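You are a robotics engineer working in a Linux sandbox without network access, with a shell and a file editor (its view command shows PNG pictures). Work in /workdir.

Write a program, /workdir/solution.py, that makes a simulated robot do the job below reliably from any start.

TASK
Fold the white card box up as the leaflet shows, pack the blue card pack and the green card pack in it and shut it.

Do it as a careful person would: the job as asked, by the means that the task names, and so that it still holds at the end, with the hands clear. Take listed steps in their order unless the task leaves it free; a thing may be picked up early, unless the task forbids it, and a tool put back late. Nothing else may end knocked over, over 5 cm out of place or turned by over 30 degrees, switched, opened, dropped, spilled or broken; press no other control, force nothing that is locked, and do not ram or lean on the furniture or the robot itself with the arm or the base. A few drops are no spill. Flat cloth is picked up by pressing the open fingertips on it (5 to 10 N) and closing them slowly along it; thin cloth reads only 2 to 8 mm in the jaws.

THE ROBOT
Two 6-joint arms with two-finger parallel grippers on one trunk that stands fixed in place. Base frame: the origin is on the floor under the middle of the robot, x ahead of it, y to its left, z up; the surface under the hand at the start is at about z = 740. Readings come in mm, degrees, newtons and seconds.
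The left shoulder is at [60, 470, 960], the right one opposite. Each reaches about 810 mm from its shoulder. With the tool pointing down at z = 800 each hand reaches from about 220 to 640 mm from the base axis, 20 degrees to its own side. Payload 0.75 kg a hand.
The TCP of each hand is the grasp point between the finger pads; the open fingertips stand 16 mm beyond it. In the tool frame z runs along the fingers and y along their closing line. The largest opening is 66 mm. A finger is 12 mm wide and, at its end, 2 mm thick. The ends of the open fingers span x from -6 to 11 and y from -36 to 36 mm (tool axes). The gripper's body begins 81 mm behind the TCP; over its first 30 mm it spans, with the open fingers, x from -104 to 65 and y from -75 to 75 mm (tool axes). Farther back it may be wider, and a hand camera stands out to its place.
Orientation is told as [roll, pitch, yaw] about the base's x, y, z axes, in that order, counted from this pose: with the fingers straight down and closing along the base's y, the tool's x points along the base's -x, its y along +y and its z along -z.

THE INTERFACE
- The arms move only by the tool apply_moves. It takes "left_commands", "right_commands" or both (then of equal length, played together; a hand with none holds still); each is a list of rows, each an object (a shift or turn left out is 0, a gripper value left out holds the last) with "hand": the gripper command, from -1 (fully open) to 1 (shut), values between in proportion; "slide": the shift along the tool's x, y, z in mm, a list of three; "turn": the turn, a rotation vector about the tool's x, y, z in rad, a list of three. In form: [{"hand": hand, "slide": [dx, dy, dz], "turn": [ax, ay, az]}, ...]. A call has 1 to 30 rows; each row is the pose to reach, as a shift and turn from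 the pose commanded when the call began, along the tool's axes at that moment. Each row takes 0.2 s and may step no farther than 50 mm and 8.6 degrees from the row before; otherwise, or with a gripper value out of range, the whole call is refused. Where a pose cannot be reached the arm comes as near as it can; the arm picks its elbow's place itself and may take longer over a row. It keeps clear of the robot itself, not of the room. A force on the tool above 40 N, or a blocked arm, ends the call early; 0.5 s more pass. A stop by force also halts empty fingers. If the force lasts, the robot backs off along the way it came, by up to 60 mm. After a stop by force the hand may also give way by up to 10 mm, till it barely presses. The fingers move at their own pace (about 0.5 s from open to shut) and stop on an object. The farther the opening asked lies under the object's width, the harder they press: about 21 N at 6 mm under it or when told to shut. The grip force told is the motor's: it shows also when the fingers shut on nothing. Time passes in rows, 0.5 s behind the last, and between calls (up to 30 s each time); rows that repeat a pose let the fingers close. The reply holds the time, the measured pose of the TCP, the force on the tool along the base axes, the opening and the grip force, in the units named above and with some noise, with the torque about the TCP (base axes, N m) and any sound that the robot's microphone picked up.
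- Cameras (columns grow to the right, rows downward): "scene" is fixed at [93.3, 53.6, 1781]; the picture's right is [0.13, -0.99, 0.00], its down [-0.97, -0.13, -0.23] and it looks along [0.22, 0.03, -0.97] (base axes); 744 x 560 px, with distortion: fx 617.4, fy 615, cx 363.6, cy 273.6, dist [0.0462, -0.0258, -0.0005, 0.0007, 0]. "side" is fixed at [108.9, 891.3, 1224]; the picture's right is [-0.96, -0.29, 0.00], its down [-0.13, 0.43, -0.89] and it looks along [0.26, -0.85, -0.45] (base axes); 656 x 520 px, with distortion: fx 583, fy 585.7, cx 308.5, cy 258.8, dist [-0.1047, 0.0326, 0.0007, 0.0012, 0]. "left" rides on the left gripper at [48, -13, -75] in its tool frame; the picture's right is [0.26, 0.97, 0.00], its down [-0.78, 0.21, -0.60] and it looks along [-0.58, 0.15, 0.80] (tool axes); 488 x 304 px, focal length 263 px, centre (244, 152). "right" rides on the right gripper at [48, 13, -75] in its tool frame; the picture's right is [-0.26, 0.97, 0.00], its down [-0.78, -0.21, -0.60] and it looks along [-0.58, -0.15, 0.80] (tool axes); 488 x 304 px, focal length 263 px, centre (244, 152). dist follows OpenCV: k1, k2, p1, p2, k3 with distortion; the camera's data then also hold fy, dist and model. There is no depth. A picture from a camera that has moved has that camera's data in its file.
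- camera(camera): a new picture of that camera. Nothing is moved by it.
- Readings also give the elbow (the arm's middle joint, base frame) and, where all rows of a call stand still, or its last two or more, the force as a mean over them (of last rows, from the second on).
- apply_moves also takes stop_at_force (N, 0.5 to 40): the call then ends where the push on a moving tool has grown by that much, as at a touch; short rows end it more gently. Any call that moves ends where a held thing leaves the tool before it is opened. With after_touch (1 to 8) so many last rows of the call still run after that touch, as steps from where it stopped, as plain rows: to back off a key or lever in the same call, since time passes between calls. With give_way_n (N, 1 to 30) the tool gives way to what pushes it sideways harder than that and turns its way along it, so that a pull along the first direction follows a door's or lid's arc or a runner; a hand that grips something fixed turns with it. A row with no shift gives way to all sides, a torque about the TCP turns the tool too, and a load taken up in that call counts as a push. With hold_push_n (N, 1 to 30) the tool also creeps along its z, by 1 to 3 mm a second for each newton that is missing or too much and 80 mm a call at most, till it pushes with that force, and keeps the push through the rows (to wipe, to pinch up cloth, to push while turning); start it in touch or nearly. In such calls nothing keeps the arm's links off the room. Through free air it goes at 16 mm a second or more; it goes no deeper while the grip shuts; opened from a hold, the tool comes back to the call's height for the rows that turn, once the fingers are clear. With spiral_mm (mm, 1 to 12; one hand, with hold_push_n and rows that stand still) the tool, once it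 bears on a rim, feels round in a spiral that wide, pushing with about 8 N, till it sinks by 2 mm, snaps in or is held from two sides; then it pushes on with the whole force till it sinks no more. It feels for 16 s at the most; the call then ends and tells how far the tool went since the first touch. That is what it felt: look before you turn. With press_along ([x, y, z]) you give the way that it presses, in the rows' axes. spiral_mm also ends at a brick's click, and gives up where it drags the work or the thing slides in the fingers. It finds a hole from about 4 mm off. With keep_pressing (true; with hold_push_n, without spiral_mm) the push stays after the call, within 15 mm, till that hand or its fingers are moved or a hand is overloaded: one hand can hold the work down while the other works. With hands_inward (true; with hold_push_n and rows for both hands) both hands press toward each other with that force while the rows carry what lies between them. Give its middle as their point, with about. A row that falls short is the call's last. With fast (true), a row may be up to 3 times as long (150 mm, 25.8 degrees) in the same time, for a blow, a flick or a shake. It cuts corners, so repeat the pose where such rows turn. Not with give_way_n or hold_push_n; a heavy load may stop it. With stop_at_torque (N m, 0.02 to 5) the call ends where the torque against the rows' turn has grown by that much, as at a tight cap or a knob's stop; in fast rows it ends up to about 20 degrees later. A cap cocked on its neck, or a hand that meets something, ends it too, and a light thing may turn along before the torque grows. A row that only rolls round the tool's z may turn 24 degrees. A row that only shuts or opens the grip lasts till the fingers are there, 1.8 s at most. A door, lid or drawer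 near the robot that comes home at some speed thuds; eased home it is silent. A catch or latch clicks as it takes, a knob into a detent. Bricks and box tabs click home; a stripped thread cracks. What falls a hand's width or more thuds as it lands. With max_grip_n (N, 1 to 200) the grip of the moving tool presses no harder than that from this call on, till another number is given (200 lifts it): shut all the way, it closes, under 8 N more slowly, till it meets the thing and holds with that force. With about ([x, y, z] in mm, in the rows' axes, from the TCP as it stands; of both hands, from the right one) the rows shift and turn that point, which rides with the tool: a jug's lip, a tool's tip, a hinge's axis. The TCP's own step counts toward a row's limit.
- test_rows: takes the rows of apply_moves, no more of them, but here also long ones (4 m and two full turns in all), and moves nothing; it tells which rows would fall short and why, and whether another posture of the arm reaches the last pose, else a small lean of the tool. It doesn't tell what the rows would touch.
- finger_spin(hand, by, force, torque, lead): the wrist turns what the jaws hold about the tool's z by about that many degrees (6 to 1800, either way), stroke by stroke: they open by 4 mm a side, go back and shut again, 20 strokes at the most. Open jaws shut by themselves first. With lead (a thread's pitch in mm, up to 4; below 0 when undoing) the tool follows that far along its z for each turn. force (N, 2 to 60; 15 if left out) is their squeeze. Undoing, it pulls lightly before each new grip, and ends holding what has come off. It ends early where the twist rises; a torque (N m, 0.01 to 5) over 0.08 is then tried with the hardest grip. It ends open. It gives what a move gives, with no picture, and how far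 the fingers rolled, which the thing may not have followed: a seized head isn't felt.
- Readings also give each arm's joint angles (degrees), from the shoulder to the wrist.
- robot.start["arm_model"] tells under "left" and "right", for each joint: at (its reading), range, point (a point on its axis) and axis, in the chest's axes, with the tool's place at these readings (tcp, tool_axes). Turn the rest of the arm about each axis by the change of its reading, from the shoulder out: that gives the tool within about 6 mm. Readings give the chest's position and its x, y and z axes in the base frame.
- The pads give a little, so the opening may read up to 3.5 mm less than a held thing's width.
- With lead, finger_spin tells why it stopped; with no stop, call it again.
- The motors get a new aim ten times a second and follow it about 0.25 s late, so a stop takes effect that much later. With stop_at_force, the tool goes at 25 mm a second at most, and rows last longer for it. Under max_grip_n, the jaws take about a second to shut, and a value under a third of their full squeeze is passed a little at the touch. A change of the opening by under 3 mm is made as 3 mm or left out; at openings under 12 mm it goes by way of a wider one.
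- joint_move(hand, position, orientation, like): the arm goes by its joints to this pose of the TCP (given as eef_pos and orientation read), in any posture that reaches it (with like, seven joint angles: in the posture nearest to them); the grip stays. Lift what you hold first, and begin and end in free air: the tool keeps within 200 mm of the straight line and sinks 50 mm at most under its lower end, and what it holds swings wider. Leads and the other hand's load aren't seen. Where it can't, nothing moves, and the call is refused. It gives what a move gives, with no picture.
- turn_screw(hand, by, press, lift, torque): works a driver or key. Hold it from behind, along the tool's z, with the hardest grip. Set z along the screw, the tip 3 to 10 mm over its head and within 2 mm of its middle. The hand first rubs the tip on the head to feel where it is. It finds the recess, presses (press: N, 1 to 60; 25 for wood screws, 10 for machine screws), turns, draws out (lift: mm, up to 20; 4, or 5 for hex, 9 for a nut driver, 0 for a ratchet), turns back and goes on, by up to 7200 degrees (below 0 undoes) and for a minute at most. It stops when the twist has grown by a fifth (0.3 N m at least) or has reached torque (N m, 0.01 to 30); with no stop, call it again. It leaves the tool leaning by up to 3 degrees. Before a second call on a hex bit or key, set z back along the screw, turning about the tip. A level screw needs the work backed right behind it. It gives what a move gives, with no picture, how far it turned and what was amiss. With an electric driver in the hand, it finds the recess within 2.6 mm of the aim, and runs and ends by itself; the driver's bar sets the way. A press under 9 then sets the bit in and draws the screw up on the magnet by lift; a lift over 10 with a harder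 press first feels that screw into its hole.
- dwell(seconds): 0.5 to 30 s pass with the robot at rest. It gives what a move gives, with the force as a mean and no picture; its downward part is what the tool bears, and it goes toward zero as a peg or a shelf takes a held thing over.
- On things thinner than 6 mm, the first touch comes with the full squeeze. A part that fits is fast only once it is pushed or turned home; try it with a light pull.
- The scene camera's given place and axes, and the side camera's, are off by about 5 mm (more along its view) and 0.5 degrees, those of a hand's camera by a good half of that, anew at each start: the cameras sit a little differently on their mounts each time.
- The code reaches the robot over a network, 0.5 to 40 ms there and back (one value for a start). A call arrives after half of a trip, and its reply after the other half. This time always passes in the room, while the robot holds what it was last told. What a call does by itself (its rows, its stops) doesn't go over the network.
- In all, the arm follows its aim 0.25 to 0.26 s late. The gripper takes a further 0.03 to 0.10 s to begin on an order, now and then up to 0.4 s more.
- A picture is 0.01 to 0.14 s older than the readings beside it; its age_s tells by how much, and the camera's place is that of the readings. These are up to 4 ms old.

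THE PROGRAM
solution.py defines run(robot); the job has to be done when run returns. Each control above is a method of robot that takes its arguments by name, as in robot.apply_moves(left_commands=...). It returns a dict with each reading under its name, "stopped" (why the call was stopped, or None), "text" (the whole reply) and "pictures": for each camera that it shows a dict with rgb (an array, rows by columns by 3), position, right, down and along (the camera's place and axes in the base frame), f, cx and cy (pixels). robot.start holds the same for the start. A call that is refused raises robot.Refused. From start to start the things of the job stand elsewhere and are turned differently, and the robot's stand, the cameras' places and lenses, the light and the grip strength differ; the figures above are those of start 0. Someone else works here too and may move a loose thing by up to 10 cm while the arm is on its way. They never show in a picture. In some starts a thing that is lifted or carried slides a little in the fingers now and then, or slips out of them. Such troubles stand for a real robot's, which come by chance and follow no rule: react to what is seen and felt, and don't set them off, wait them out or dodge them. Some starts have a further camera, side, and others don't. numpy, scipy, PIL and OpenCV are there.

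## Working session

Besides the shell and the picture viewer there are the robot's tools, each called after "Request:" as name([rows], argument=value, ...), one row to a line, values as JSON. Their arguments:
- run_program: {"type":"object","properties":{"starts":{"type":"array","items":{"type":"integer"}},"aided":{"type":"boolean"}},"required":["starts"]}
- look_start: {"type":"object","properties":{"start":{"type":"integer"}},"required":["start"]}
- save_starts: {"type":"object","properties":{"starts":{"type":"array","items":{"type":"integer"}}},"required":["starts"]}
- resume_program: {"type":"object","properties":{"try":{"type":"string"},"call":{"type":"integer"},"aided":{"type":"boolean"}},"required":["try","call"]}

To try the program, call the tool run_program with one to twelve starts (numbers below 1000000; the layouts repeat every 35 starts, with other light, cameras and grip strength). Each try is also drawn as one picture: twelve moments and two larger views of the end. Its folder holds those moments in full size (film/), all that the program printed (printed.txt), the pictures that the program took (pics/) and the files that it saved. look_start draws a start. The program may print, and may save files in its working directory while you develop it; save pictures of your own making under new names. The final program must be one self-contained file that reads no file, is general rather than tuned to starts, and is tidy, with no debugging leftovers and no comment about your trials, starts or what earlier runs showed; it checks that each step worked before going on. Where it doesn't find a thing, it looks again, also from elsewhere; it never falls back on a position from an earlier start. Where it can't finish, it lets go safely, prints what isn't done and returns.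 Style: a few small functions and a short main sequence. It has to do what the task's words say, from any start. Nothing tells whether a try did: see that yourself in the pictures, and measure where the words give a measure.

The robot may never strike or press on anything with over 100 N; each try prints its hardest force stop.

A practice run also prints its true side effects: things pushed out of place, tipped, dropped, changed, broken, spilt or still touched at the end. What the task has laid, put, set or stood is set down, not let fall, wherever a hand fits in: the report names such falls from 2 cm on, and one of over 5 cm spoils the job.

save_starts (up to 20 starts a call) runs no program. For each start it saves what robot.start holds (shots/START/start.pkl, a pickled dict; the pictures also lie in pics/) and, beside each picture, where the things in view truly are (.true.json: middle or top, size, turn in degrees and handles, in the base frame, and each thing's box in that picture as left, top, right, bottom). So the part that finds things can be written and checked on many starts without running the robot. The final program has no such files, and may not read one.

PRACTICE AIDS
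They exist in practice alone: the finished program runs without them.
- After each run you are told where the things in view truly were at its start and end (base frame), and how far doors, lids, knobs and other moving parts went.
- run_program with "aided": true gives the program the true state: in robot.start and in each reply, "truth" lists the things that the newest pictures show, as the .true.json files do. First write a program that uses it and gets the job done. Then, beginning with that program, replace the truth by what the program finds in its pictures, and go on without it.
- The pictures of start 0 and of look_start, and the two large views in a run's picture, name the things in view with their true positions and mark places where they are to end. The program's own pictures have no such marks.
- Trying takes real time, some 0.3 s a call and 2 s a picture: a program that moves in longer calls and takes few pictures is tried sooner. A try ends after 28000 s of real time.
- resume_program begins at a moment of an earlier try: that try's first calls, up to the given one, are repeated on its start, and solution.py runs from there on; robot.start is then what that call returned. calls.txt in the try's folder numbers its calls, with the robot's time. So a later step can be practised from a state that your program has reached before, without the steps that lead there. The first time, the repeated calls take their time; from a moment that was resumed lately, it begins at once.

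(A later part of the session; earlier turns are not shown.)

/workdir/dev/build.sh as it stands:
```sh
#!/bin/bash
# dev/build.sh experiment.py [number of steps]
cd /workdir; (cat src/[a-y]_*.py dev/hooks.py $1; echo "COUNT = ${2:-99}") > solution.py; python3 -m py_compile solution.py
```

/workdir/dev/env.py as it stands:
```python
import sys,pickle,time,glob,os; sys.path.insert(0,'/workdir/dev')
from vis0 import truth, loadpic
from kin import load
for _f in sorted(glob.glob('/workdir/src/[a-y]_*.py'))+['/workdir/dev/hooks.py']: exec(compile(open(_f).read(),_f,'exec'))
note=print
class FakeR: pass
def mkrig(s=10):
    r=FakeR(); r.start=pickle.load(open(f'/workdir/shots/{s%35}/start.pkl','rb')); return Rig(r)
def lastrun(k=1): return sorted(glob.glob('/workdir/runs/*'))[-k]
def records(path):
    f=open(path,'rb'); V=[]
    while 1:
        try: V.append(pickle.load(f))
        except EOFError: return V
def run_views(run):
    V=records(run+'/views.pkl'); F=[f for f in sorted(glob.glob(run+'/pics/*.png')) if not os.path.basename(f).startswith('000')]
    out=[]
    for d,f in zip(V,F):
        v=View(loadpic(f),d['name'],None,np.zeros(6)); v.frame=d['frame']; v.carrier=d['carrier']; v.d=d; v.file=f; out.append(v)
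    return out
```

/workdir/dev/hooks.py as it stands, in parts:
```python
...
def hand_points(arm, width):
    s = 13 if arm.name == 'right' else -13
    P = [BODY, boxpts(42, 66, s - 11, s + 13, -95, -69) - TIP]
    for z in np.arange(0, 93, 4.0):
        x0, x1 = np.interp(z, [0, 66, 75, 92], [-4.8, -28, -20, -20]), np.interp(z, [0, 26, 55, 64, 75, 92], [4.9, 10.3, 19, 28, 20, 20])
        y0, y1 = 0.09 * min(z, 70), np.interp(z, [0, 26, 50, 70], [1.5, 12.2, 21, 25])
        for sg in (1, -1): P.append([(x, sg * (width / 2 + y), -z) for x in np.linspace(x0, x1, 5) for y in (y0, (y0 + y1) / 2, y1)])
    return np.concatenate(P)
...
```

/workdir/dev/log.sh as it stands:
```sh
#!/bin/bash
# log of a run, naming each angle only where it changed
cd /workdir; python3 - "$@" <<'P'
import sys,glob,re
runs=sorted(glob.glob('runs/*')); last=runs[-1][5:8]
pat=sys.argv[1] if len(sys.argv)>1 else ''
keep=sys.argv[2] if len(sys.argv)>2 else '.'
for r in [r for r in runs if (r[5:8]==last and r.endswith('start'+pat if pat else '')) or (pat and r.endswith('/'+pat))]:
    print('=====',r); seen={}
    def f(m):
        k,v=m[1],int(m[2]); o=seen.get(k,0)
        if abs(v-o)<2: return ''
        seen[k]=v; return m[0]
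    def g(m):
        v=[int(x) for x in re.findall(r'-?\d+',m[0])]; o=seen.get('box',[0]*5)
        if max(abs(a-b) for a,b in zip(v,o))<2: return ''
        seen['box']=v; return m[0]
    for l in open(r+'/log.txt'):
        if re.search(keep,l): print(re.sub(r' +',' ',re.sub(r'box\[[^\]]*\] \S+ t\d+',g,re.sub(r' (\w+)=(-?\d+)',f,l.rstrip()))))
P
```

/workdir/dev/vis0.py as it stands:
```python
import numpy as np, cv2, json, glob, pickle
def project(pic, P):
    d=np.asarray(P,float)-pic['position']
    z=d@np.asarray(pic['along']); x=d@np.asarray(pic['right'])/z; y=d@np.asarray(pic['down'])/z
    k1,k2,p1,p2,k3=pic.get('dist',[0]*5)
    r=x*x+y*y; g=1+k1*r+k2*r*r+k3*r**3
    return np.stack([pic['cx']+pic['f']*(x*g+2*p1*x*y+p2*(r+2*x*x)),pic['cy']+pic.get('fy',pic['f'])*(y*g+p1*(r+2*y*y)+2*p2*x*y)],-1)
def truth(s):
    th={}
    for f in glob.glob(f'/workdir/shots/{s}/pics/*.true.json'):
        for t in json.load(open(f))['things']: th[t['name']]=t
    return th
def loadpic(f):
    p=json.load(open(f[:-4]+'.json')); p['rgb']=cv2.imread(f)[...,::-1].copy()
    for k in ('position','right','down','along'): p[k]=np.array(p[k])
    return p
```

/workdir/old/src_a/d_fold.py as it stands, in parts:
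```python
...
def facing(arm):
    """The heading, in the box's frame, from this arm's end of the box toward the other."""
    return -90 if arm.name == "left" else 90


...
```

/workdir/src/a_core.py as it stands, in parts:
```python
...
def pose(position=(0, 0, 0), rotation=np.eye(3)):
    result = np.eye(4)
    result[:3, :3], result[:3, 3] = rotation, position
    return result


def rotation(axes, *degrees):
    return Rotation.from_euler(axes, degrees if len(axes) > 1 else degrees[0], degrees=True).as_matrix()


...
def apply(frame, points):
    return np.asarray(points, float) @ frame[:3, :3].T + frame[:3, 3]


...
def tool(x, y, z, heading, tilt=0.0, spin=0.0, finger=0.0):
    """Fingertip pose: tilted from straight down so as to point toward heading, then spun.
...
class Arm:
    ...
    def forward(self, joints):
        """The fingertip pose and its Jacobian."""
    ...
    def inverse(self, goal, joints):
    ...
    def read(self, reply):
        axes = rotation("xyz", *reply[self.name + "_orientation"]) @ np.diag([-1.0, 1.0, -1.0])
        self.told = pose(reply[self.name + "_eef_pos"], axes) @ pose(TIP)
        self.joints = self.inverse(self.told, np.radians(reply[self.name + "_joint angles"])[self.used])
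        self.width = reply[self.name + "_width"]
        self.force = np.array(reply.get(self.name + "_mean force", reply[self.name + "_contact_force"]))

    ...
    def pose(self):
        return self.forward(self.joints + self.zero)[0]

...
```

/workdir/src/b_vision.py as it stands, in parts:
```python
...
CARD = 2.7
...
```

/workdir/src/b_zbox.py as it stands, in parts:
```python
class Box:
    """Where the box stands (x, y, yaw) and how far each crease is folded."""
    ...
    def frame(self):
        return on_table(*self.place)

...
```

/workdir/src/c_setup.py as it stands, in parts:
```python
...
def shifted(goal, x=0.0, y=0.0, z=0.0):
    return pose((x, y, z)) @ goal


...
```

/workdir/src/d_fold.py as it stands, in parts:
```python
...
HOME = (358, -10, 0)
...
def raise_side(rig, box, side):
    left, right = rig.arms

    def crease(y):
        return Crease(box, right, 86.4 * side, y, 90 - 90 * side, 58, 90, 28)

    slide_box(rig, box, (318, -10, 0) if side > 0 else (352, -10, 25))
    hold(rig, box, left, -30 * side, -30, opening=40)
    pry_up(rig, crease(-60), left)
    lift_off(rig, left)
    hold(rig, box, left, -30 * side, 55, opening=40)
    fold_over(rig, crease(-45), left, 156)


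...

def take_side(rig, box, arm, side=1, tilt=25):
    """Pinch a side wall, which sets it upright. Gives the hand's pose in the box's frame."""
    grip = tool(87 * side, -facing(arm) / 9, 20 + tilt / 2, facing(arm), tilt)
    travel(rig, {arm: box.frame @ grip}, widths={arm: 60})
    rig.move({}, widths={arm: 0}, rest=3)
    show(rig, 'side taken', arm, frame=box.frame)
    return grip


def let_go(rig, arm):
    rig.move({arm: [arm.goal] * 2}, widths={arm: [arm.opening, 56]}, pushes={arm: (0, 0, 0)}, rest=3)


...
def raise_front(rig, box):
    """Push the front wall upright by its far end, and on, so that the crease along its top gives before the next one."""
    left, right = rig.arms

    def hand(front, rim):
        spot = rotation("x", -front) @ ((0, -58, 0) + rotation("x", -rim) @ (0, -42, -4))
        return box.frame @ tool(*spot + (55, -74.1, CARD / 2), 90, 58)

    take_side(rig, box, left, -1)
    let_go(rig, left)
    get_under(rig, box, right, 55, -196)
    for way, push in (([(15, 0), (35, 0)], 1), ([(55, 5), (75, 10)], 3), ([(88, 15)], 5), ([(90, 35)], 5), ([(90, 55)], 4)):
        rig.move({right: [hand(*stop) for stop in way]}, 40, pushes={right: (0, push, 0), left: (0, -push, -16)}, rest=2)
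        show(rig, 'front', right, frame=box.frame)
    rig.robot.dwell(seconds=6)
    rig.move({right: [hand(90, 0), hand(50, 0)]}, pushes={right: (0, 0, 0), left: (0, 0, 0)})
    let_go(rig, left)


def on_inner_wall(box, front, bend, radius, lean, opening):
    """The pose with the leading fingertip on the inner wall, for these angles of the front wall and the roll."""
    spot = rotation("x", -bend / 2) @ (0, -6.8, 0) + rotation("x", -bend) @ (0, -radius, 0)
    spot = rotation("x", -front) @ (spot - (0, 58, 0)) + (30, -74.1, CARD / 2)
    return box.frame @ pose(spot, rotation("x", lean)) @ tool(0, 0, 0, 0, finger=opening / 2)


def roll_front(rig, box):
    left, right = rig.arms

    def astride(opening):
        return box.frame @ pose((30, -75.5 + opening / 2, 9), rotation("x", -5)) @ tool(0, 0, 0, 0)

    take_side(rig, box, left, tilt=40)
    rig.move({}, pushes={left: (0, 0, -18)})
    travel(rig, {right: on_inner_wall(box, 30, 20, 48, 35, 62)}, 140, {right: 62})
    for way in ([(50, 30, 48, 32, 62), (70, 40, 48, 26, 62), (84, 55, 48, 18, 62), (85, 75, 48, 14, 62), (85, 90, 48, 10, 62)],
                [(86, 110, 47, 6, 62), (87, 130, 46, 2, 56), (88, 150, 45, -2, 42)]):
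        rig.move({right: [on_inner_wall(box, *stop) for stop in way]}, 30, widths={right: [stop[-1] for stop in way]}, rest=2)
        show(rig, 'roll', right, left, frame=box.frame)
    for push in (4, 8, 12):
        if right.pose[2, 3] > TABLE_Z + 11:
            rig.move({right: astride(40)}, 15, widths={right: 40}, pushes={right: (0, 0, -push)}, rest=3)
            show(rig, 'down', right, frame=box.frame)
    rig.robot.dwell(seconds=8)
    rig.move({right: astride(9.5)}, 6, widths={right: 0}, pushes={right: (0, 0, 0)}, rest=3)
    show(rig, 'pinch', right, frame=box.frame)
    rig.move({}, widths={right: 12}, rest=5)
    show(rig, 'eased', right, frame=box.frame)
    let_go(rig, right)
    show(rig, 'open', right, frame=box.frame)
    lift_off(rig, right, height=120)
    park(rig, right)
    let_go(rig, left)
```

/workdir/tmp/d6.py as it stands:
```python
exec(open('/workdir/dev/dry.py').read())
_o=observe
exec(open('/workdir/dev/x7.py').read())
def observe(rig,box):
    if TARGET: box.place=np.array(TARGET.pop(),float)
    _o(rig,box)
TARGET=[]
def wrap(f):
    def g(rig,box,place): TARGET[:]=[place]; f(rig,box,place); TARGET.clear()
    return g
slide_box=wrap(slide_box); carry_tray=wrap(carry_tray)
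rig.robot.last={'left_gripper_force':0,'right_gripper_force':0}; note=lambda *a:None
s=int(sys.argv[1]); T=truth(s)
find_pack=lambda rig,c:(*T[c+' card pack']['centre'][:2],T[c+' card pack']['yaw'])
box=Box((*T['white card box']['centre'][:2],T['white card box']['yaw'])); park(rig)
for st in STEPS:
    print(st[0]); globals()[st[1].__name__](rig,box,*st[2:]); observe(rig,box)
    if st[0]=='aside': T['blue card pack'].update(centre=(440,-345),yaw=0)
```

```bash
cd /workdir && cat > tmp/d7.py <<'P'
exec(open('/workdir/dev/env.py').read())
from scipy.spatial import cKDTree
rig=mkrig(10); L,R=rig.arms; box=Box(HOME)
for X in (30,10,-10):
    st=[(30,20,48,35,62),(50, 30, 48, 32, 62), (70, 40, 48, 26, 62), (84, 55, 48, 18, 62), (85, 75, 48, 14, 62), (85, 90, 48, 10, 62),(86, 110, 47, 6, 62), (87, 130, 46, 2, 56), (88, 150, 45, -2, 42)]
    P=[(shifted(on_inner_wall(box,*s),x=X-30),s[-1]) for s in st]+[(box.frame @ pose((X, -75.5 + o / 2, 9), rotation("x", -5)) @ tool(0, 0, 0, 0),o) for o in (40,9)]
    Q=cKDTree(np.concatenate([apply(p,hand_points(R,w)) for p,w in P]))
    for side in (1,-1):
      for y,z,tilt,spin in ((10,40,40,0),(25,42,35,0),(35,42,28,0),(35,42,28,180),(45,42,18,180),(20,46,45,0)):
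        g=box.frame@tool(87*side,y,z,-90,tilt,spin); H=apply(g,hand_points(L,3)); H2=apply(np.linalg.inv(box.frame),np.r_[H,apply(g,hand_points(L,60))])
        ear=np.hypot(H2[:,1]-70.6,np.maximum(H2[:,2]-58,0)).min()
        q=L.inverse(g,L.joints+[0,0,0,0,0,0]); 
        print(X,side,(y,z,tilt,spin),'hands %.0f ear %.0f'%(Q.query(H)[0].min(),ear),np.degrees(q).round(), np.abs((L.forward(q)[0]-g)[:3,3]).max().round())
print(np.degrees(L.limits))
P
python3 tmp/d7.py
```

```text
30 1 (10, 40, 40, 0) hands 2 ear 13 [ 41.  48.  77.  51.  39. -85.] 0.0
30 1 (25, 42, 35, 0) hands 3 ear 13 [ 41.  46.  77.  42.  40. -78.] 0.0
30 1 (35, 42, 28, 0) hands 2 ear 12 [ 42.  46.  74.  30.  44. -67.] 0.0
30 1 (35, 42, 28, 180) hands 12 ear 8 [ 42.  46.  75.  31.  44. 112.] 0.0
30 1 (45, 42, 18, 180) hands 10 ear 6 [ 44.  48.  69.  16.  52. 125.] 0.0
30 1 (20, 46, 45, 0) hands 10 ear 11 [ 39.  46.  82.  63.  38. -98.] 0.0
30 -1 (10, 40, 40, 0) hands 17 ear 13 [  58.   32.  110.   82.   20. -107.] 0.0
30 -1 (25, 42, 35, 0) hands 24 ear 13 [ 58.  30. 110.  63.  20. -89.] 0.0
30 -1 (35, 42, 28, 0) hands 24 ear 12 [ 59.  29. 107.  38.  24. -64.] 0.0
30 -1 (35, 42, 28, 180) hands 25 ear 8 [ 58.  29. 108.  40.  23. 114.] 0.0
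30 -1 (45, 42, 18, 180) hands 21 ear 6 [ 60.  30. 103.  17.  33. 137.] 0.0
30 -1 (20, 46, 45, 0) hands 33 ear 11 [  56.   31.  115.  101.   24. -128.] 0.0
10 1 (10, 40, 40, 0) hands 14 ear 13 [ 41.  48.  77.  51.  39. -85.] 0.0
10 1 (25, 42, 35, 0) hands 19 ear 13 [ 41.  46.  77.  42.  40. -78.] 0.0
10 1 (35, 42, 28, 0) hands 19 ear 12 [ 42.  46.  74.  30.  44. -67.] 0.0
10 1 (35, 42, 28, 180) hands 19 ear 8 [ 42.  46.  75.  31.  44. 112.] 0.0
10 1 (45, 42, 18, 180) hands 18 ear 6 [ 44.  48.  69.  16.  52. 125.] 0.0
10 1 (20, 46, 45, 0) hands 22 ear 11 [ 39.  46.  82.  63.  38. -98.] 0.0
10 -1 (10, 40, 40, 0) hands 14 ear 13 [  58.   32.  110.   82.   20. -107.] 0.0
10 -1 (25, 42, 35, 0) hands 22 ear 13 [ 58.  30. 110.  63.  20. -89.] 0.0
10 -1 (35, 42, 28, 0) hands 22 ear 12 [ 59.  29. 107.  38.  24. -64.] 0.0
10 -1 (35, 42, 28, 180) hands 23 ear 8 [ 58.  29. 108.  40.  23. 114.] 0.0
10 -1 (45, 42, 18, 180) hands 19 ear 6 [ 60.  30. 103.  17.  33. 137.] 0.0
10 -1 (20, 46, 45, 0) hands 31 ear 11 [  56.   31.  115.  101.   24. -128.] 0.0
-10 1 (10, 40, 40, 0) hands 14 ear 13 [ 41.  48.  77.  51.  39. -85.] 0.0
-10 1 (25, 42, 35, 0) hands 22 ear 13 [ 41.  46.  77.  42.  40. -78.] 0.0
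-10 1 (35, 42, 28, 0) hands 22 ear 12 [ 42.  46.  74.  30.  44. -67.] 0.0
-10 1 (35, 42, 28, 180) hands 23 ear 8 [ 42.  46.  75.  31.  44. 112.] 0.0
-10 1 (45, 42, 18, 180) hands 19 ear 6 [ 44.  48.  69.  16.  52. 125.] 0.0
-10 1 (20, 46, 45, 0) hands 31 ear 11 [ 39.  46.  82.  63.  38. -98.] 0.0
-10 -1 (10, 40, 40, 0) hands 14 ear 13 [  58.   32.  110.   82.   20. -107.] 0.0
-10 -1 (25, 42, 35, 0) hands 22 ear 13 [ 58.  30. 110.  63.  20. -89.] 0.0
-10 -1 (35, 42, 28, 0) hands 22 ear 12 [ 59.  29. 107.  38.  24. -64.] 0.0
-10 -1 (35, 42, 28, 180) hands 22 ear 8 [ 58.  29. 108.  40.  23. 114.] 0.0
-10 -1 (45, 42, 18, 180) hands 19 ear 6 [ 60.  30. 103.  17.  33. 137.] 0.0
-10 -1 (20, 46, 45, 0) hands 26 ear 11 [  56.   31.  115.  101.   24. -128.] 0.0
[[-175. -104.    2. -175. -105. -175.]
 [ 175.   70.  178.  175.  126.  175.]]
```

```bash
cd /workdir && python3 - <<'P'
s=open('src/d_fold.py').read()
s=s.replace("def take_side(rig, box, arm, side=1, tilt=25):","def take_side(rig, box, arm, spot=(87, 10, 32), tilt=25):")
s=s.replace("grip = tool(87 * side, -facing(arm) / 9, 20 + tilt / 2, facing(arm), tilt)","grip = tool(*np.multiply(spot, (1, -facing(arm) / 90, 1)), facing(arm), tilt)")
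s=s.replace('''    take_side(rig, box, left, -1)
    let_go(rig, left)
''','')
s=s.replace("take_side(rig, box, left, tilt=40)","take_side(rig, box, left, (-87, 22, 42), 36)")
s=s.replace("+ (30, -74.1, CARD / 2)","+ (-10, -74.1, CARD / 2)").replace("pose((30, -75.5","pose((-10, -75.5")
open('src/d_fold.py','w').write(s)
P
python3 tmp/d6.py 10 | sed -n '/^front$/,/^back$/p'; dev/build.sh dev/x7.py 8
```

```text
front
    lifted {'Rtable': 11}
    under {'Rtable': 11}
roll
back
```

Request:
run_program(starts=[0,10], aided=true)

```text
start 0: the program ran to its end; ended at 320 s after 131 calls; force stops 1, the hardest at 56 N; side effects: order box is still touched; order box left back ear is still touched; picture: runs/039_start0/film.png
truly, at the start (base frame, mm): white card box middle [316.0, 9.0, 741.0], turned -10.0 degrees; blue card pack middle [341.0, -277.0, 748.0], turned 79.0 degrees; white card box inside top [316.0, 11.0, 743.0], turned -10.0 degrees; green card pack middle [415.0, 431.0, 748.0], turned -54.0 degrees; white card box wall top middle [293.0, -125.0, 741.0], turned to -0.0 degrees (shut 90.0, open 0.0); white card box front wall middle [298.0, -93.0, 741.0], turned to -0.0 degrees (shut 90.0, open 0.0); white card box inner wall middle [288.0, -156.0, 741.0], turned to -0.0 degrees (shut 90.0, open 0.0); white card box right front ear middle [413.0, -109.0, 741.0], turned to -0.0 degrees (shut 90.0, open 0.0); white card box lid middle [349.0, 208.0, 741.0], turned to -0.0 degrees (shut 90.0, open 0.0); white card box right side middle [430.0, -10.0, 741.0], turned to -0.0 degrees (shut 90.0, open 0.0); white card box back wall middle [333.0, 111.0, 741.0], turned to -0.0 degrees (shut 90.0, open 0.0); white card box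 left front ear middle [185.0, -70.0, 741.0], turned to -0.0 degrees (shut 90.0, open 0.0); white card box right lid wing middle [452.0, 194.0, 741.0], turned to 0.0 degrees (shut 90.0, open 0.0); white card box lid flap middle [365.0, 300.0, 741.0], turned to 0.0 degrees (shut 90.0, open 0.0); white card box left lid wing middle [247.0, 228.0, 741.0], turned to 0.0 degrees (shut 90.0, open 0.0); white card box right back ear middle [446.0, 89.0, 741.0], turned to 0.0 degrees (shut 90.0, open 0.0)
truly, at the end (base frame, mm): white card box middle [355.0, -6.0, 742.0], turned 1.0 degrees; blue card pack middle [438.0, -338.0, 748.0], turned 1.0 degrees; white card box inside top [355.0, -4.0, 743.0], turned 1.0 degrees; green card pack middle [415.0, 431.0, 748.0], turned -54.0 degrees; white card box left back ear middle [249.0, 90.0, 768.0], turned to -29.8 degrees (shut 90.0, open 0.0); white card box front wall middle [356.0, -109.0, 742.0], turned to -0.0 degrees (shut 90.0, open 0.0); white card box wall top middle [356.0, -141.0, 742.0], turned to -0.0 degrees (shut 90.0, open 0.0); white card box right front ear middle [455.0, -104.0, 768.0], turned to -11.2 degrees (shut 90.0, open 0.0); white card box left side middle [264.0, -6.0, 770.0], turned to 80.9 degrees (shut 90.0, open 0.0); white card box inner wall middle [357.0, -173.0, 742.0], turned to 0.0 degrees (shut 90.0, open 0.0); white card box left front ear middle [250.0, -102.0, 768.0], turned to -32.0 degrees (shut 90.0, open 0.0); white card box left lid wing middle [249.0, 198.0, 742.0], turned to 0.1 degrees (shut 90.0, open 0.0); white card box right side middle [449.0, -5.0, 770.0], turned to 75.8 degrees (shut 90.0, open 0.0); white card box back wall middle [354.0, 98.0, 742.0], turned to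 0.1 degrees (shut 90.0, open 0.0); white card box lid middle [353.0, 196.0, 742.0], turned to -0.0 degrees (shut 90.0, open 0.0); white card box right back ear middle [420.0, 70.0, 777.0], turned to 82.4 degrees (shut 90.0, open 0.0)
truly, parts that move: white card box wall top turns from 90 (shut) to 0 (open) degrees: -0 at the start, -0.1 to -0 on the way, -0 at the end; white card box front wall turns from 90 (shut) to 0 (open) degrees: -0 at the start, -0 to -0 on the way, -0 at the end; white card box inner wall turns from 90 (shut) to 0 (open) degrees: -0 at the start, -0 to 0.1 on the way, 0 at the end; white card box right front ear turns from 90 (shut) to 0 (open) degrees: -0 at the start, -25.1 to -0 on the way, -11.2 at the end; white card box lid turns from 90 (shut) to 0 (open) degrees: -0 at the start, -0 to 0.1 on the way, -0 at the end; white card box right side turns from 90 (shut) to 0 (open) degrees: -0 at the start, -0 to 145.4 on the way, 75.8 at the end; white card box back wall turns from 90 (shut) to 0 (open) degrees: -0 at the start, -0 to 0.2 on the way, 0.1 at the end; white card box left front ear turns from 90 (shut) to 0 (open) degrees: -0 at the start, -55.5 to -0 on the way, -32 at the end

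start 10: the program ran to its end; ended at 375 s after 158 calls; force stops 1, the hardest at 55 N; side effects: order box is still touched; order box left back ear is still touched; picture: runs/039_start10/film.png
truly, at the start (base frame, mm): white card box middle [325.0, 65.0, 741.0], turned -7.0 degrees; blue card pack middle [506.0, -212.0, 748.0], turned 19.0 degrees; white card box inside top [325.0, 67.0, 743.0], turned -7.0 degrees; green card pack middle [441.0, 472.0, 748.0], turned 21.0 degrees; white card box right lid wing middle [454.0, 256.0, 741.0], turned to 0.0 degrees (shut 90.0, open 0.0); white card box lid flap middle [362.0, 358.0, 741.0], turned to 0.0 degrees (shut 90.0, open 0.0); white card box lid middle [350.0, 265.0, 741.0], turned to -0.0 degrees (shut 90.0, open 0.0); white card box right back ear middle [452.0, 151.0, 741.0], turned to 0.0 degrees (shut 90.0, open 0.0); white card box front wall middle [312.0, -37.0, 741.0], turned to -0.0 degrees (shut 90.0, open 0.0); white card box wall top middle [308.0, -69.0, 741.0], turned to -0.0 degrees (shut 90.0, open 0.0); white card box inner wall middle [305.0, -101.0, 741.0], turned to -0.0 degrees (shut 90.0, open 0.0); white card box left front ear middle [198.0, -20.0, 741.0], turned to -0.0 degrees (shut 90.0, open 0.0); white card box back wall middle [338.0, 168.0, 741.0], turned to -0.0 degrees (shut 90.0, open 0.0); white card box left lid wing middle [248.0, 281.0, 741.0], turned to 0.0 degrees (shut 90.0, open 0.0); white card box left side middle [211.0, 80.0, 741.0], turned to -0.0 degrees (shut 90.0, open 0.0); white card box right front ear middle [427.0, -48.0, 741.0], turned to -0.0 degrees (shut 90.0, open 0.0)
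truly, at the end (base frame, mm): white card box middle [359.0, -14.0, 741.0], turned 2.0 degrees; blue card pack middle [437.0, -347.0, 748.0], turned 0.0 degrees; white card box inside top [359.0, -12.0, 743.0], turned 2.0 degrees; green card pack middle [441.0, 472.0, 748.0], turned 21.0 degrees; white card box left back ear middle [250.0, 78.0, 768.0], turned to -30.5 degrees (shut 90.0, open 0.0); white card box front wall middle [363.0, -117.0, 742.0], turned to 0.0 degrees (shut 90.0, open 0.0); white card box wall top middle [365.0, -150.0, 742.0], turned to -0.0 degrees (shut 90.0, open 0.0); white card box right front ear middle [461.0, -110.0, 769.0], turned to -8.8 degrees (shut 90.0, open 0.0); white card box left side middle [268.0, -18.0, 770.0], turned to 81.0 degrees (shut 90.0, open 0.0); white card box inner wall middle [366.0, -181.0, 742.0], turned to 0.0 degrees (shut 90.0, open 0.0); white card box left front ear middle [257.0, -114.0, 768.0], turned to -31.2 degrees (shut 90.0, open 0.0); white card box left lid wing middle [247.0, 186.0, 742.0], turned to 0.1 degrees (shut 90.0, open 0.0); white card box right side middle [453.0, -10.0, 770.0], turned to 76.5 degrees (shut 90.0, open 0.0); white card box back wall middle [355.0, 89.0, 742.0], turned to 0.0 degrees (shut 90.0, open 0.0); white card box lid middle [351.0, 187.0, 742.0], turned to -0.0 degrees (shut 90.0, open 0.0); white card box right back ear middle [421.0, 63.0, 777.0], turned to 82.4 degrees (shut 90.0, open 0.0)
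truly, parts that move: white card box right lid wing turns from 90 (shut) to 0 (open) degrees: 0 at the start, 0 to 0.1 on the way, 0.1 at the end; white card box lid flap turns from 90 (shut) to 0 (open) degrees: 0 at the start, 0 to 0 on the way, 0 at the end; white card box lid turns from 90 (shut) to 0 (open) degrees: -0 at the start, -0 to 0.1 on the way, -0 at the end; white card box right back ear turns from 90 (shut) to 0 (open) degrees: 0 at the start, -21.3 to 161.4 on the way, 82.4 at the end; white card box front wall turns from 90 (shut) to 0 (open) degrees: -0 at the start, -0 to -0 on the way, 0 at the end; white card box wall top turns from 90 (shut) to 0 (open) degrees: -0 at the start, -0.1 to -0 on the way, -0 at the end; white card box inner wall turns from 90 (shut) to 0 (open) degrees: -0 at the start, -0 to 0.2 on the way, 0 at the end; white card box left front ear turns from 90 (shut) to 0 (open) degrees: -0 at the start, -55.5 to -0 on the way, -31.2 at the end
```

```bash
cd /workdir && dev/log.sh '' 'held|observe|^[0-9]+ (ear|front|roll|down|pinch|eased|open|side)|!!|FAIL|CHECKPOINT (f|r)' | grep -v 'observe | *$' | cut -c1-190
```

```text
===== runs/039_start0
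46 observe | box[316 9 741] -10 t0
53 observe | box[313 -4 742] 0 t0
69 held R[-63.4 -1.5 30.3] e[ 9.5 -1.5 6.1] F[ 4 -2 14] w66 | box[313 -11 741] -1 t0 SF=145 eFF=-25 eFB=-25
74 observe | eFF=-11
CHECKPOINT far call 75 t 177.0
81 observe | box[342 -6 742] 23 t0
97 held R[-71.6 -0.3 27.9] e[ 1.3 -0.3 3.7] F[-10 -13 20] w66 | box[347 -10 741] 24 t0 SF=86 SN=154 eNF=-56 eFB=-11 eNB=-56
102 observe | eNF=-30
109 observe | box[355 -5 742] 3 t0
115 observe | box[354 -4 742] 0 t0
124 ear L[76. 31.7 19.1] e[12.4 1.3 6.1] F[-2 3 1] w0 | SF=76 SN=91 eFB=162 eNB=-30
 !! call 129 ['stopped in row 10 (left hand): the force on the tool passed its limit at 56 N (the readings are from after the stop); the commanded pose is now the measured one']
FAILED stopped in row 10 (left hand): the force on the tool passed its limit at 56 N (the readings are from after the stop); the commanded pose is now the measured one
===== runs/039_start10
48 observe | box[325 65 741] -7 t0
55 observe | box[320 -3 742] -2 t0
61 observe | box[318 -6 742] -2 t0
78 held R[-62.6 -0.5 30.3] e[10.3 -0.5 6.1] F[ 4 -2 13] w66 | box[318 -15 741] -4 t0 SF=144 eFF=-21 eFB=-21
83 observe | eFF=-9
CHECKPOINT far call 84 t 191.8
90 observe | box[344 -13 742] 19 t0 eFB=-9
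96 observe | box[347 -12 742] 22 t0
102 observe | box[350 -10 742] 24 t0
118 held R[-71.5 -1.5 29. ] e[ 1.4 -1.5 4.8] F[-10 -13 20] w66 | box[355 -17 741] 26 t0 SF=85 SN=154 eNF=-56 eNB=-55
123 observe | eNF=-30
130 observe | box[360 -16 742] 8 t0
136 observe | box[358 -13 742] 4 t0
142 observe | box[358 -14 742] 2 t0
151 ear L[75. 34.6 17.2] e[11.4 4.2 4.2] F[-2 3 2] w0 | SF=76 SN=90 eFB=161 eNB=-30
 !! call 156 ['stopped in row 10 (left hand): the force on the tool passed its limit at 55 N (the readings are from after the stop); the commanded pose is now the measured one']
FAILED stopped in row 10 (left hand): the force on the tool passed its limit at 55 N (the readings are from after the stop); the commanded pose is now the measured one
```

```bash
cd /workdir && sed -i 's/fold_over(rig, crease(-45), left, 156)/fold_over(rig, crease(-45), left, 141)/' src/d_fold.py && dev/build.sh dev/x7.py 99
```

```text
(no output)
```

Request:
resume_program(try="034_start0", call=166, aided=true)

```text
start 0: the program ran to its end; ended at 956 s after 223 calls; force stops 0; side effects: none; picture: runs/040_start0/film.png
truly, at the start (base frame, mm): white card box middle [316.0, 9.0, 741.0], turned -10.0 degrees; blue card pack middle [341.0, -277.0, 748.0], turned 79.0 degrees; white card box inside top [316.0, 11.0, 743.0], turned -10.0 degrees; green card pack middle [415.0, 431.0, 748.0], turned -54.0 degrees; white card box wall top middle [293.0, -125.0, 741.0], turned to -0.0 degrees (shut 90.0, open 0.0); white card box front wall middle [298.0, -93.0, 741.0], turned to -0.0 degrees (shut 90.0, open 0.0); white card box inner wall middle [288.0, -156.0, 741.0], turned to -0.0 degrees (shut 90.0, open 0.0); white card box right front ear middle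 [413.0, -109.0, 741.0], turned to -0.0 degrees (shut 90.0, open 0.0); white card box lid middle [349.0, 208.0, 741.0], turned to -0.0 degrees (shut 90.0, open 0.0); white card box right side middle [430.0, -10.0, 741.0], turned to -0.0 degrees (shut 90.0, open 0.0); white card box back wall middle [333.0, 111.0, 741.0], turned to -0.0 degrees (shut 90.0, open 0.0); white card box left front ear middle [185.0, -70.0, 741.0], turned to -0.0 degrees (shut 90.0, open 0.0); white card box right lid wing middle [452.0, 194.0, 741.0], turned to 0.0 degrees (shut 90.0, open 0.0); white card box lid flap middle [365.0, 300.0, 741.0], turned to 0.0 degrees (shut 90.0, open 0.0); white card box left lid wing middle [247.0, 228.0, 741.0], turned to 0.0 degrees (shut 90.0, open 0.0); white card box right back ear middle [446.0, 89.0, 741.0], turned to 0.0 degrees (shut 90.0, open 0.0)
truly, at the end (base frame, mm): white card box middle [352.0, -36.0, 741.0], turned -1.0 degrees; blue card pack middle [387.0, -37.0, 751.0], turned 89.0 degrees; white card box inside top [352.0, -35.0, 743.0], turned -1.0 degrees; green card pack middle [321.0, -34.0, 751.0], turned -91.0 degrees; corner carton middle [660.0, -455.0, 762.0], turned -94.0 degrees; white card box wall top middle [350.0, -157.0, 782.0], turned to 18.4 degrees (shut 90.0, open 0.0); white card box inner wall middle [350.0, -142.0, 808.0], turned to 66.0 degrees (shut 90.0, open 0.0); wax tin middle [660.0, -350.0, 767.0], turned -79.0 degrees; white card box front wall middle [350.0, -133.0, 760.0], turned to 40.1 degrees (shut 90.0, open 0.0); white card box right front ear middle [413.0, -113.0, 775.0], turned to 81.3 degrees (shut 90.0, open 0.0); white card box lid flap middle [356.0, 137.0, 934.0], turned to 9.2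 degrees (shut 90.0, open 0.0); white card box left front ear middle [289.0, -106.0, 775.0], turned to 89.1 degrees (shut 90.0, open 0.0); staple carton middle [660.0, -240.0, 762.0], turned -103.0 degrees; chalk tub middle [740.0, 530.0, 777.0], turned -96.0 degrees; paste tub middle [760.0, -450.0, 777.0], turned -82.0 degrees; white card box lid middle [355.0, 105.0, 846.0], turned to 22.8 degrees (shut 90.0, open 0.0)
truly, parts that move: white card box wall top turns from 90 (shut) to 0 (open) degrees: -0 at the start, -0 to 40.9 on the way, 18.4 at the end; white card box front wall turns from 90 (shut) to 0 (open) degrees: -0 at the start, -0 to 90.6 on the way, 40.1 at the end; white card box inner wall turns from 90 (shut) to 0 (open) degrees: -0 at the start, -0 to 116.7 on the way, 66 at the end; white card box right front ear turns from 90 (shut) to 0 (open) degrees: -0 at the start, -0 to 96 on the way, 81.3 at the end; white card box lid turns from 90 (shut) to 0 (open) degrees: -0 at the start, -2.2 to 47.1 on the way, 22.8 at the end; white card box right side turns from 90 (shut) to 0 (open) degrees: -0 at the start, -0 to 90.7 on the way, 81.6 at the end; white card box back wall turns from 90 (shut) to 0 (open) degrees: -0 at the start, -0.3 to 90.4 on the way, 57.9 at the end; white card box left front ear turns from 90 (shut) to 0 (open) degrees: -0 at the start, -0 to 103 on the way, 89.1 at the end
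```

```bash
cd /workdir && dev/log.sh | grep -v -E 'observe \| *$| pry |beside|pried|lifted' | cut -c1-200
```

```text
===== runs/040_start0
resumed /workdir/runs/034_start0/cp_412.1_369.7_379.0.pkl 0.20000000000004547
168 side taken L[87.1 9.2 30.6] e[ 0.1 -0.8 -1.4] F[0 0 3] w2 | box[358 -7 741] 1 t0 SF=90 SN=70 eFF=81 eNF=89 eFB=82 eNB=89
173 under R[ 56.6 -183.7 9.5] e[ 1.6 -1.7 0.5] F[-2 -3 1] w24 L[90.6 13.6 30.8] e[ 3.6 3.6 -1.2] F[-3 5 19] w2 | box[360 -1 742] 0 t0 F=10 rim=6 in=5
174 front R[ 56.4 -158.7 54.7] e[ 1.4 -0.4 -0.7] F[ 4 0 -4] w24 | SF=88 F=29 rim=10 in=9
175 front R[ 50.4 -92.2 99.4] e[-4.6 4.6 0.5] F[ 0 -2 -3] w24 | eFF=88 F=76 rim=7 in=7
176 front R[ 48. -62.6 104.8] e[-7. 8. 3.7] F[-3 -4 2] w24 | eFF=90 eNF=92 F=90 rim=9
177 front R[ 49.9 -48.3 99.2] e[-5.1 4.9 3.2] F[-3 -6 2] w24 | eNF=96 rim=20 in=13
178 front R[ 50.3 -37.1 90.4] e[-4.7 4.9 3.6] F[-3 -6 3] w24 | eNF=103 rim=40
184 observe | box[361 -4 742] 1 t0 F=50 rim=21 in=1
CHECKPOINT front call 185 t 456.2
187 side taken L[-83.7 24.4 41.2] e[ 3.3 2.4 -0.8] F[0 1 2] w2 | box[365 -3 742] 2 t0 SF=82 SN=89 eFF=81 eNF=89
190 roll R[ -9.1 -57.8 66.3] e[ 0.9 -0.3 3.2] F[-4 -5 4] w62 L[-83.5 24.5 41.4] e[ 3.5 2.5 -0.6] F[ 1 -1 20] w2 | SF=80 eFF=96 eNF=92 F=90 rim=40 in=39
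191 roll R[ -8.3 -53.2 44.3] e[ 1.7 13.6 20.4] F[-4 -3 19] w43 L[-83.5 24.3 41.3] e[ 3.5 2.3 -0.7] F[ 2 -1 20] w2 | SF=82 eFF=92 eNF=95 rim=22 in=96
192 down R[ -4.9 -53.7 27.8] e[ 5.1 1.8 18.8] F[ -9 -14 28] w42 | SF=84 rim=31 in=105
 !! call 193 ['stopped in row 4 (right hand): the held thing left the tool; the commanded pose is now the measured one']
194 down R[-10. -56. 4.1] e[ 0. -0.5 -4.9] F[1 3 1] w41 | eFF=89 eNF=90 rim=33
196 pinch R[-18.5 -62.4 4.9] e[-8.5 8.3 -4.1] F[ 4 13 -7] w38 | box[359 -10 743] -1 t1 SF=86 rim=23 in=117
197 eased R[-18.7 -62.5 4.9] e[-8.7 8.2 -4.1] F[ 3 12 -7] w38 | 
198 open R[ -9.5 -71.8 6.7] e[ 0.5 -1.1 -2.3] F[ 2 4 -4] w56 | box[359 -9 741] -1 t0 SF=82 eFF=86 F=71 in=69
204 observe | eFF=81 F=52
CHECKPOINT roll call 205 t 511.8
207 side taken R[83.1 -9.5 30.1] e[-3.9 0.5 -1.9] F[0 0 1] w2 | box[355 -7 742] -1 t0 SF=89 SN=82 eFF=86
212 under L[ 19.4 303.2 10. ] e[-0.6 -1.8 1. ] F[1 1 0] w24 R[ 85.9 -11.4 29.5] e[-1.1 -1.4 -2.5] F[-1 -1 16] w2 | box[357 -11 742] 0 t0 B=5 lid=4
213 over L[ 19.9 252.5 133.2] e[-0.1 0.1 1.9] F[ 0 0 -3] w24 | B=28 lid=14 flap=3
214 over L[ 20.8 129.4 216.6] e[0.8 2.3 1.1] F[-2 2 0] w24 | eFB=88 B=66 lid=12
215 over L[ 20.9 64.4 222.7] e[0.9 2.1 1. ] F[-3 3 0] w24 | B=84
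216 let go L[-31.9 171.4 260. ] e[-1.9 1.4 -0. ] F[-2 1 0] w24 | eFB=83 B=29 flap=1
219 laid L[-32.4 194.2 5.3] e[-2.4 0.2 -0.7] F[ 2 -2 6] w24 | 
223 observe | eFF=81
CHECKPOINT back call 224 t 567.5
226 side taken R[85.8 -9.2 33.4] e[-1.2 0.8 1.4] F[1 1 2] w2 | box[355 -11 741] 0 t0 eFF=86 F=50 B=1
232 observe | box[ 335 -183 741] 0 t0 SF=82 eFF=82
248 held L[-62.3 4.4 24.7] e[-0.2 4.4 -0.8] F[ 5 -1 2] w66 | wF=152
254 observe | box[ 336 -183 741] 1 t0
CHECKPOINT far wing call 255 t 647.1
257 side taken R[86.4 -7.2 33.7] e[-0.6 2.8 1.7] F[ 0 -1 6] w2 | SF=88 eFF=85 wF=91
264 observe | box[ 356 -185 741] -6 t0 SF=82 eFF=82
280 held L[-63.3 0.2 26.4] e[-1.2 0.2 0.9] F[-3 0 4] w66 | wN=148
286 observe | box[ 355 -187 741] -7 t0
CHECKPOINT near wing call 287 t 723.4
289 side taken R[84.4 -7.5 33.5] e[-2.6 2.5 1.5] F[-1 -1 6] w2 | box[ 353 -185 741] -7 t0 SF=88 eFF=85 B=6
294 under L[ 20.4 304. 10.2] e[ 0.4 -1. 1.2] F[-2 1 1] w24 R[84.9 -8.7 33.3] e[-2.1 1.3 1.3] F[-2 -2 18] w2 | box[ 354 -187 742] -7 t0 B=9 wN=88
297 held L[ 20.5 304.9 8.6] e[ 0.5 -0.1 -0.4] F[ 0 1 -1] w24 | box[ 353 -189 750] -7 t6 SF=82 eFF=82 B=6 flap=28
298 flap L[ 18.1 293.6 22.8] e[-1.9 -3.4 -1.1] F[ 4 1 -5] w24 | flap=49
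299 flap L[ 17.3 271.3 36.9] e[-2.7 -4.8 0.9] F[ 0 3 -2] w24 | flap=88
300 flap L[ 16.2 251. 39.6] e[-3.8 -7. 5.3] F[-1 3 2] w24 | flap=114
305 observe | box[ 352 -190 741] -7 t0
CHECKPOINT flap call 306 t 768.8
308 side taken R[85.3 -7.5 35.5] e[-1.7 2.5 3.5] F[-1 -1 5] w2 | SF=88 eFF=85 F=48
317 observe | box[352 -7 741] -1 t0 eFF=81 flap=67
323 at pack R[ 423.9 -438.4 4.6] e[-0.4 0.2 0.6] F[-1 0 1] w66 | 
324 gripped R[ 425.1 -438.2 4.7] e[0.8 0.3 0.7] F[0 0 1] w55 | 
10.7
326 over spot R[388.9 -4.8 22.1] e[0.5 1.3 1.4] F[-4 -6 3] w55 | box[352 -4 741] -1 t0 SF=82 F=52
327 set R[390.2 -6.3 7. ] e[ 1.7 -0.2 0.3] F[-1 -1 11] w55 | 
330 put | 
[('blue card pack', [385.0, -5.0, 751.0], 89.0, 0), ('green card pack', [415.0, 431.0, 748.0], -54.0, 0)]
337 at pack L[417.3 423.8 3.4] e[-2. -0.6 -0.6] F[1 0 1] w66 | 
338 gripped L[416.6 424.3 2.4] e[-2.7 -0.1 -1.6] F[0 0 2] w55 | 
10.3
340 over spot L[325.8 -0.8 21.2] e[0.4 0.2 0.5] F[-2 4 0] w55 | 
341 set L[326.2 -1.2 5.6] e[ 0.7 -0.2 -1.1] F[-1 1 2] w55 | 
344 put | 
[('blue card pack', [388.0, -5.0, 751.0], 89.0, 0), ('green card pack', [322.0, -1.0, 751.0], -90.0, 0)]
CHECKPOINT pack call 351 t 837.1
353 side taken R[85.7 -9.6 33. ] e[-1.3 0.4 1. ] F[-2 -2 3] w2 | SF=89 eFF=86 lid=-1
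358 under L[ 20.3 254.6 10.6] e[ 0.3 -2.4 1.6] F[-2 1 2] w24 R[ 85.2 -10.8 32.7] e[-1.8 -0.8 0.7] F[-3 -3 19] w2 | box[350 -5 741] -1 t0 B=10
359 over L[ 19.7 214.5 102.8] e[-0.3 -1.2 2.4] F[ 0 1 -3] w24 | B=36 lid=3
360 over L[ 21. 120.6 169.8] e[1. 1.8 1.5] F[ 1 1 -2] w24 | eFB=88 B=70 lid=7
361 over L[ 20.3 70. 175.1] e[0.3 1.9 1. ] F[-2 2 0] w24 | B=86
367 rim held R[ 10.7 -69.6 52. ] e[ -9.3 -0.6 -13. ] F[-2 1 9] w50 | box[350 -17 741] -3 t0 F=27 rim=28 in=98 lid=18 wF=88 flap=54
369 lid over L[ 20.5 -2.8 141.2] e[0.5 1.6 1.8] F[-2 2 2] w24 | B=90 lid=37
CHECKPOINT lid over call 370 t 882.5
371 right up R[ 22.8 -72. 182. ] e[ 2.8 -6.8 -2.6] F[ 0 -3 -2] w50 | box[352 -18 741] -2 t0 SF=87 eFF=83 eFB=90 eNB=94 rim=18 in=60 flap=29
373 on flap R[ 17.8 -62.8 126.4] e[-2.2 -0.4 -0.9] F[0 0 1] w50 | SF=85 eFB=92 F=40 lid=47 flap=8
375 backstop L[21.1 78.5 49. ] e[1.1 0.5 1. ] F[-2 2 2] w24 | box[352 -27 741] -1 t0 SF=82 eFF=81 eFB=84 eNB=89 B=64 lid=24
376 tuck R[ 14.6 -54.9 116.8] e[-5.4 4.3 1.2] F[0 1 2] w50 L[19.2 76.1 49. ] e[-0.8 -1.9 1. ] F[-2 2 2] w24 | box[352 -29 741] -1 t0
377 tuck R[ 11.6 -46.9 108.2] e[-8.4 6.7 1.9] F[-2 -2 1] w50 L[15.5 71.6 49. ] e[-4.5 -6.4 1. ] F[-1 1 1] w24 | box[352 -34 741] -2 t0
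378 tuck R[ 10.3 -51.1 86. ] e[-9.7 8.6 2.5] F[0 1 1] w50 L[15.5 71.6 49. ] e[-4.5 -6.4 1. ] F[-2 2 1] w24 | 
379 tuck R[ 12. -56.8 65.1] e[-8. 7.1 2.7] F[0 1 2] w50 L[15.3 71.2 49.2] e[-4.7 -6.8 1.2] F[-1 1 1] w24 | F=33 in=64
381 released R[ 19.6 -78.9 113.6] e[-0.7 -0.1 1.1] F[ 1 1 -1] w50 | box[352 -36 741] -1 t0 F=40 in=55 B=58
382 down R[ 17.5 -39.8 62.6] e[-2.5 1.2 0.3] F[0 1 1] w50 | 
383 press R[ 13.5 -46.3 50.3] e[ -6.5 -5.3 -12.1] F[0 0 2] w50 | eFB=82 F=29 in=66
387 observe | F=40
CHECKPOINT shut call 388 t 925.8
389 end | 
```

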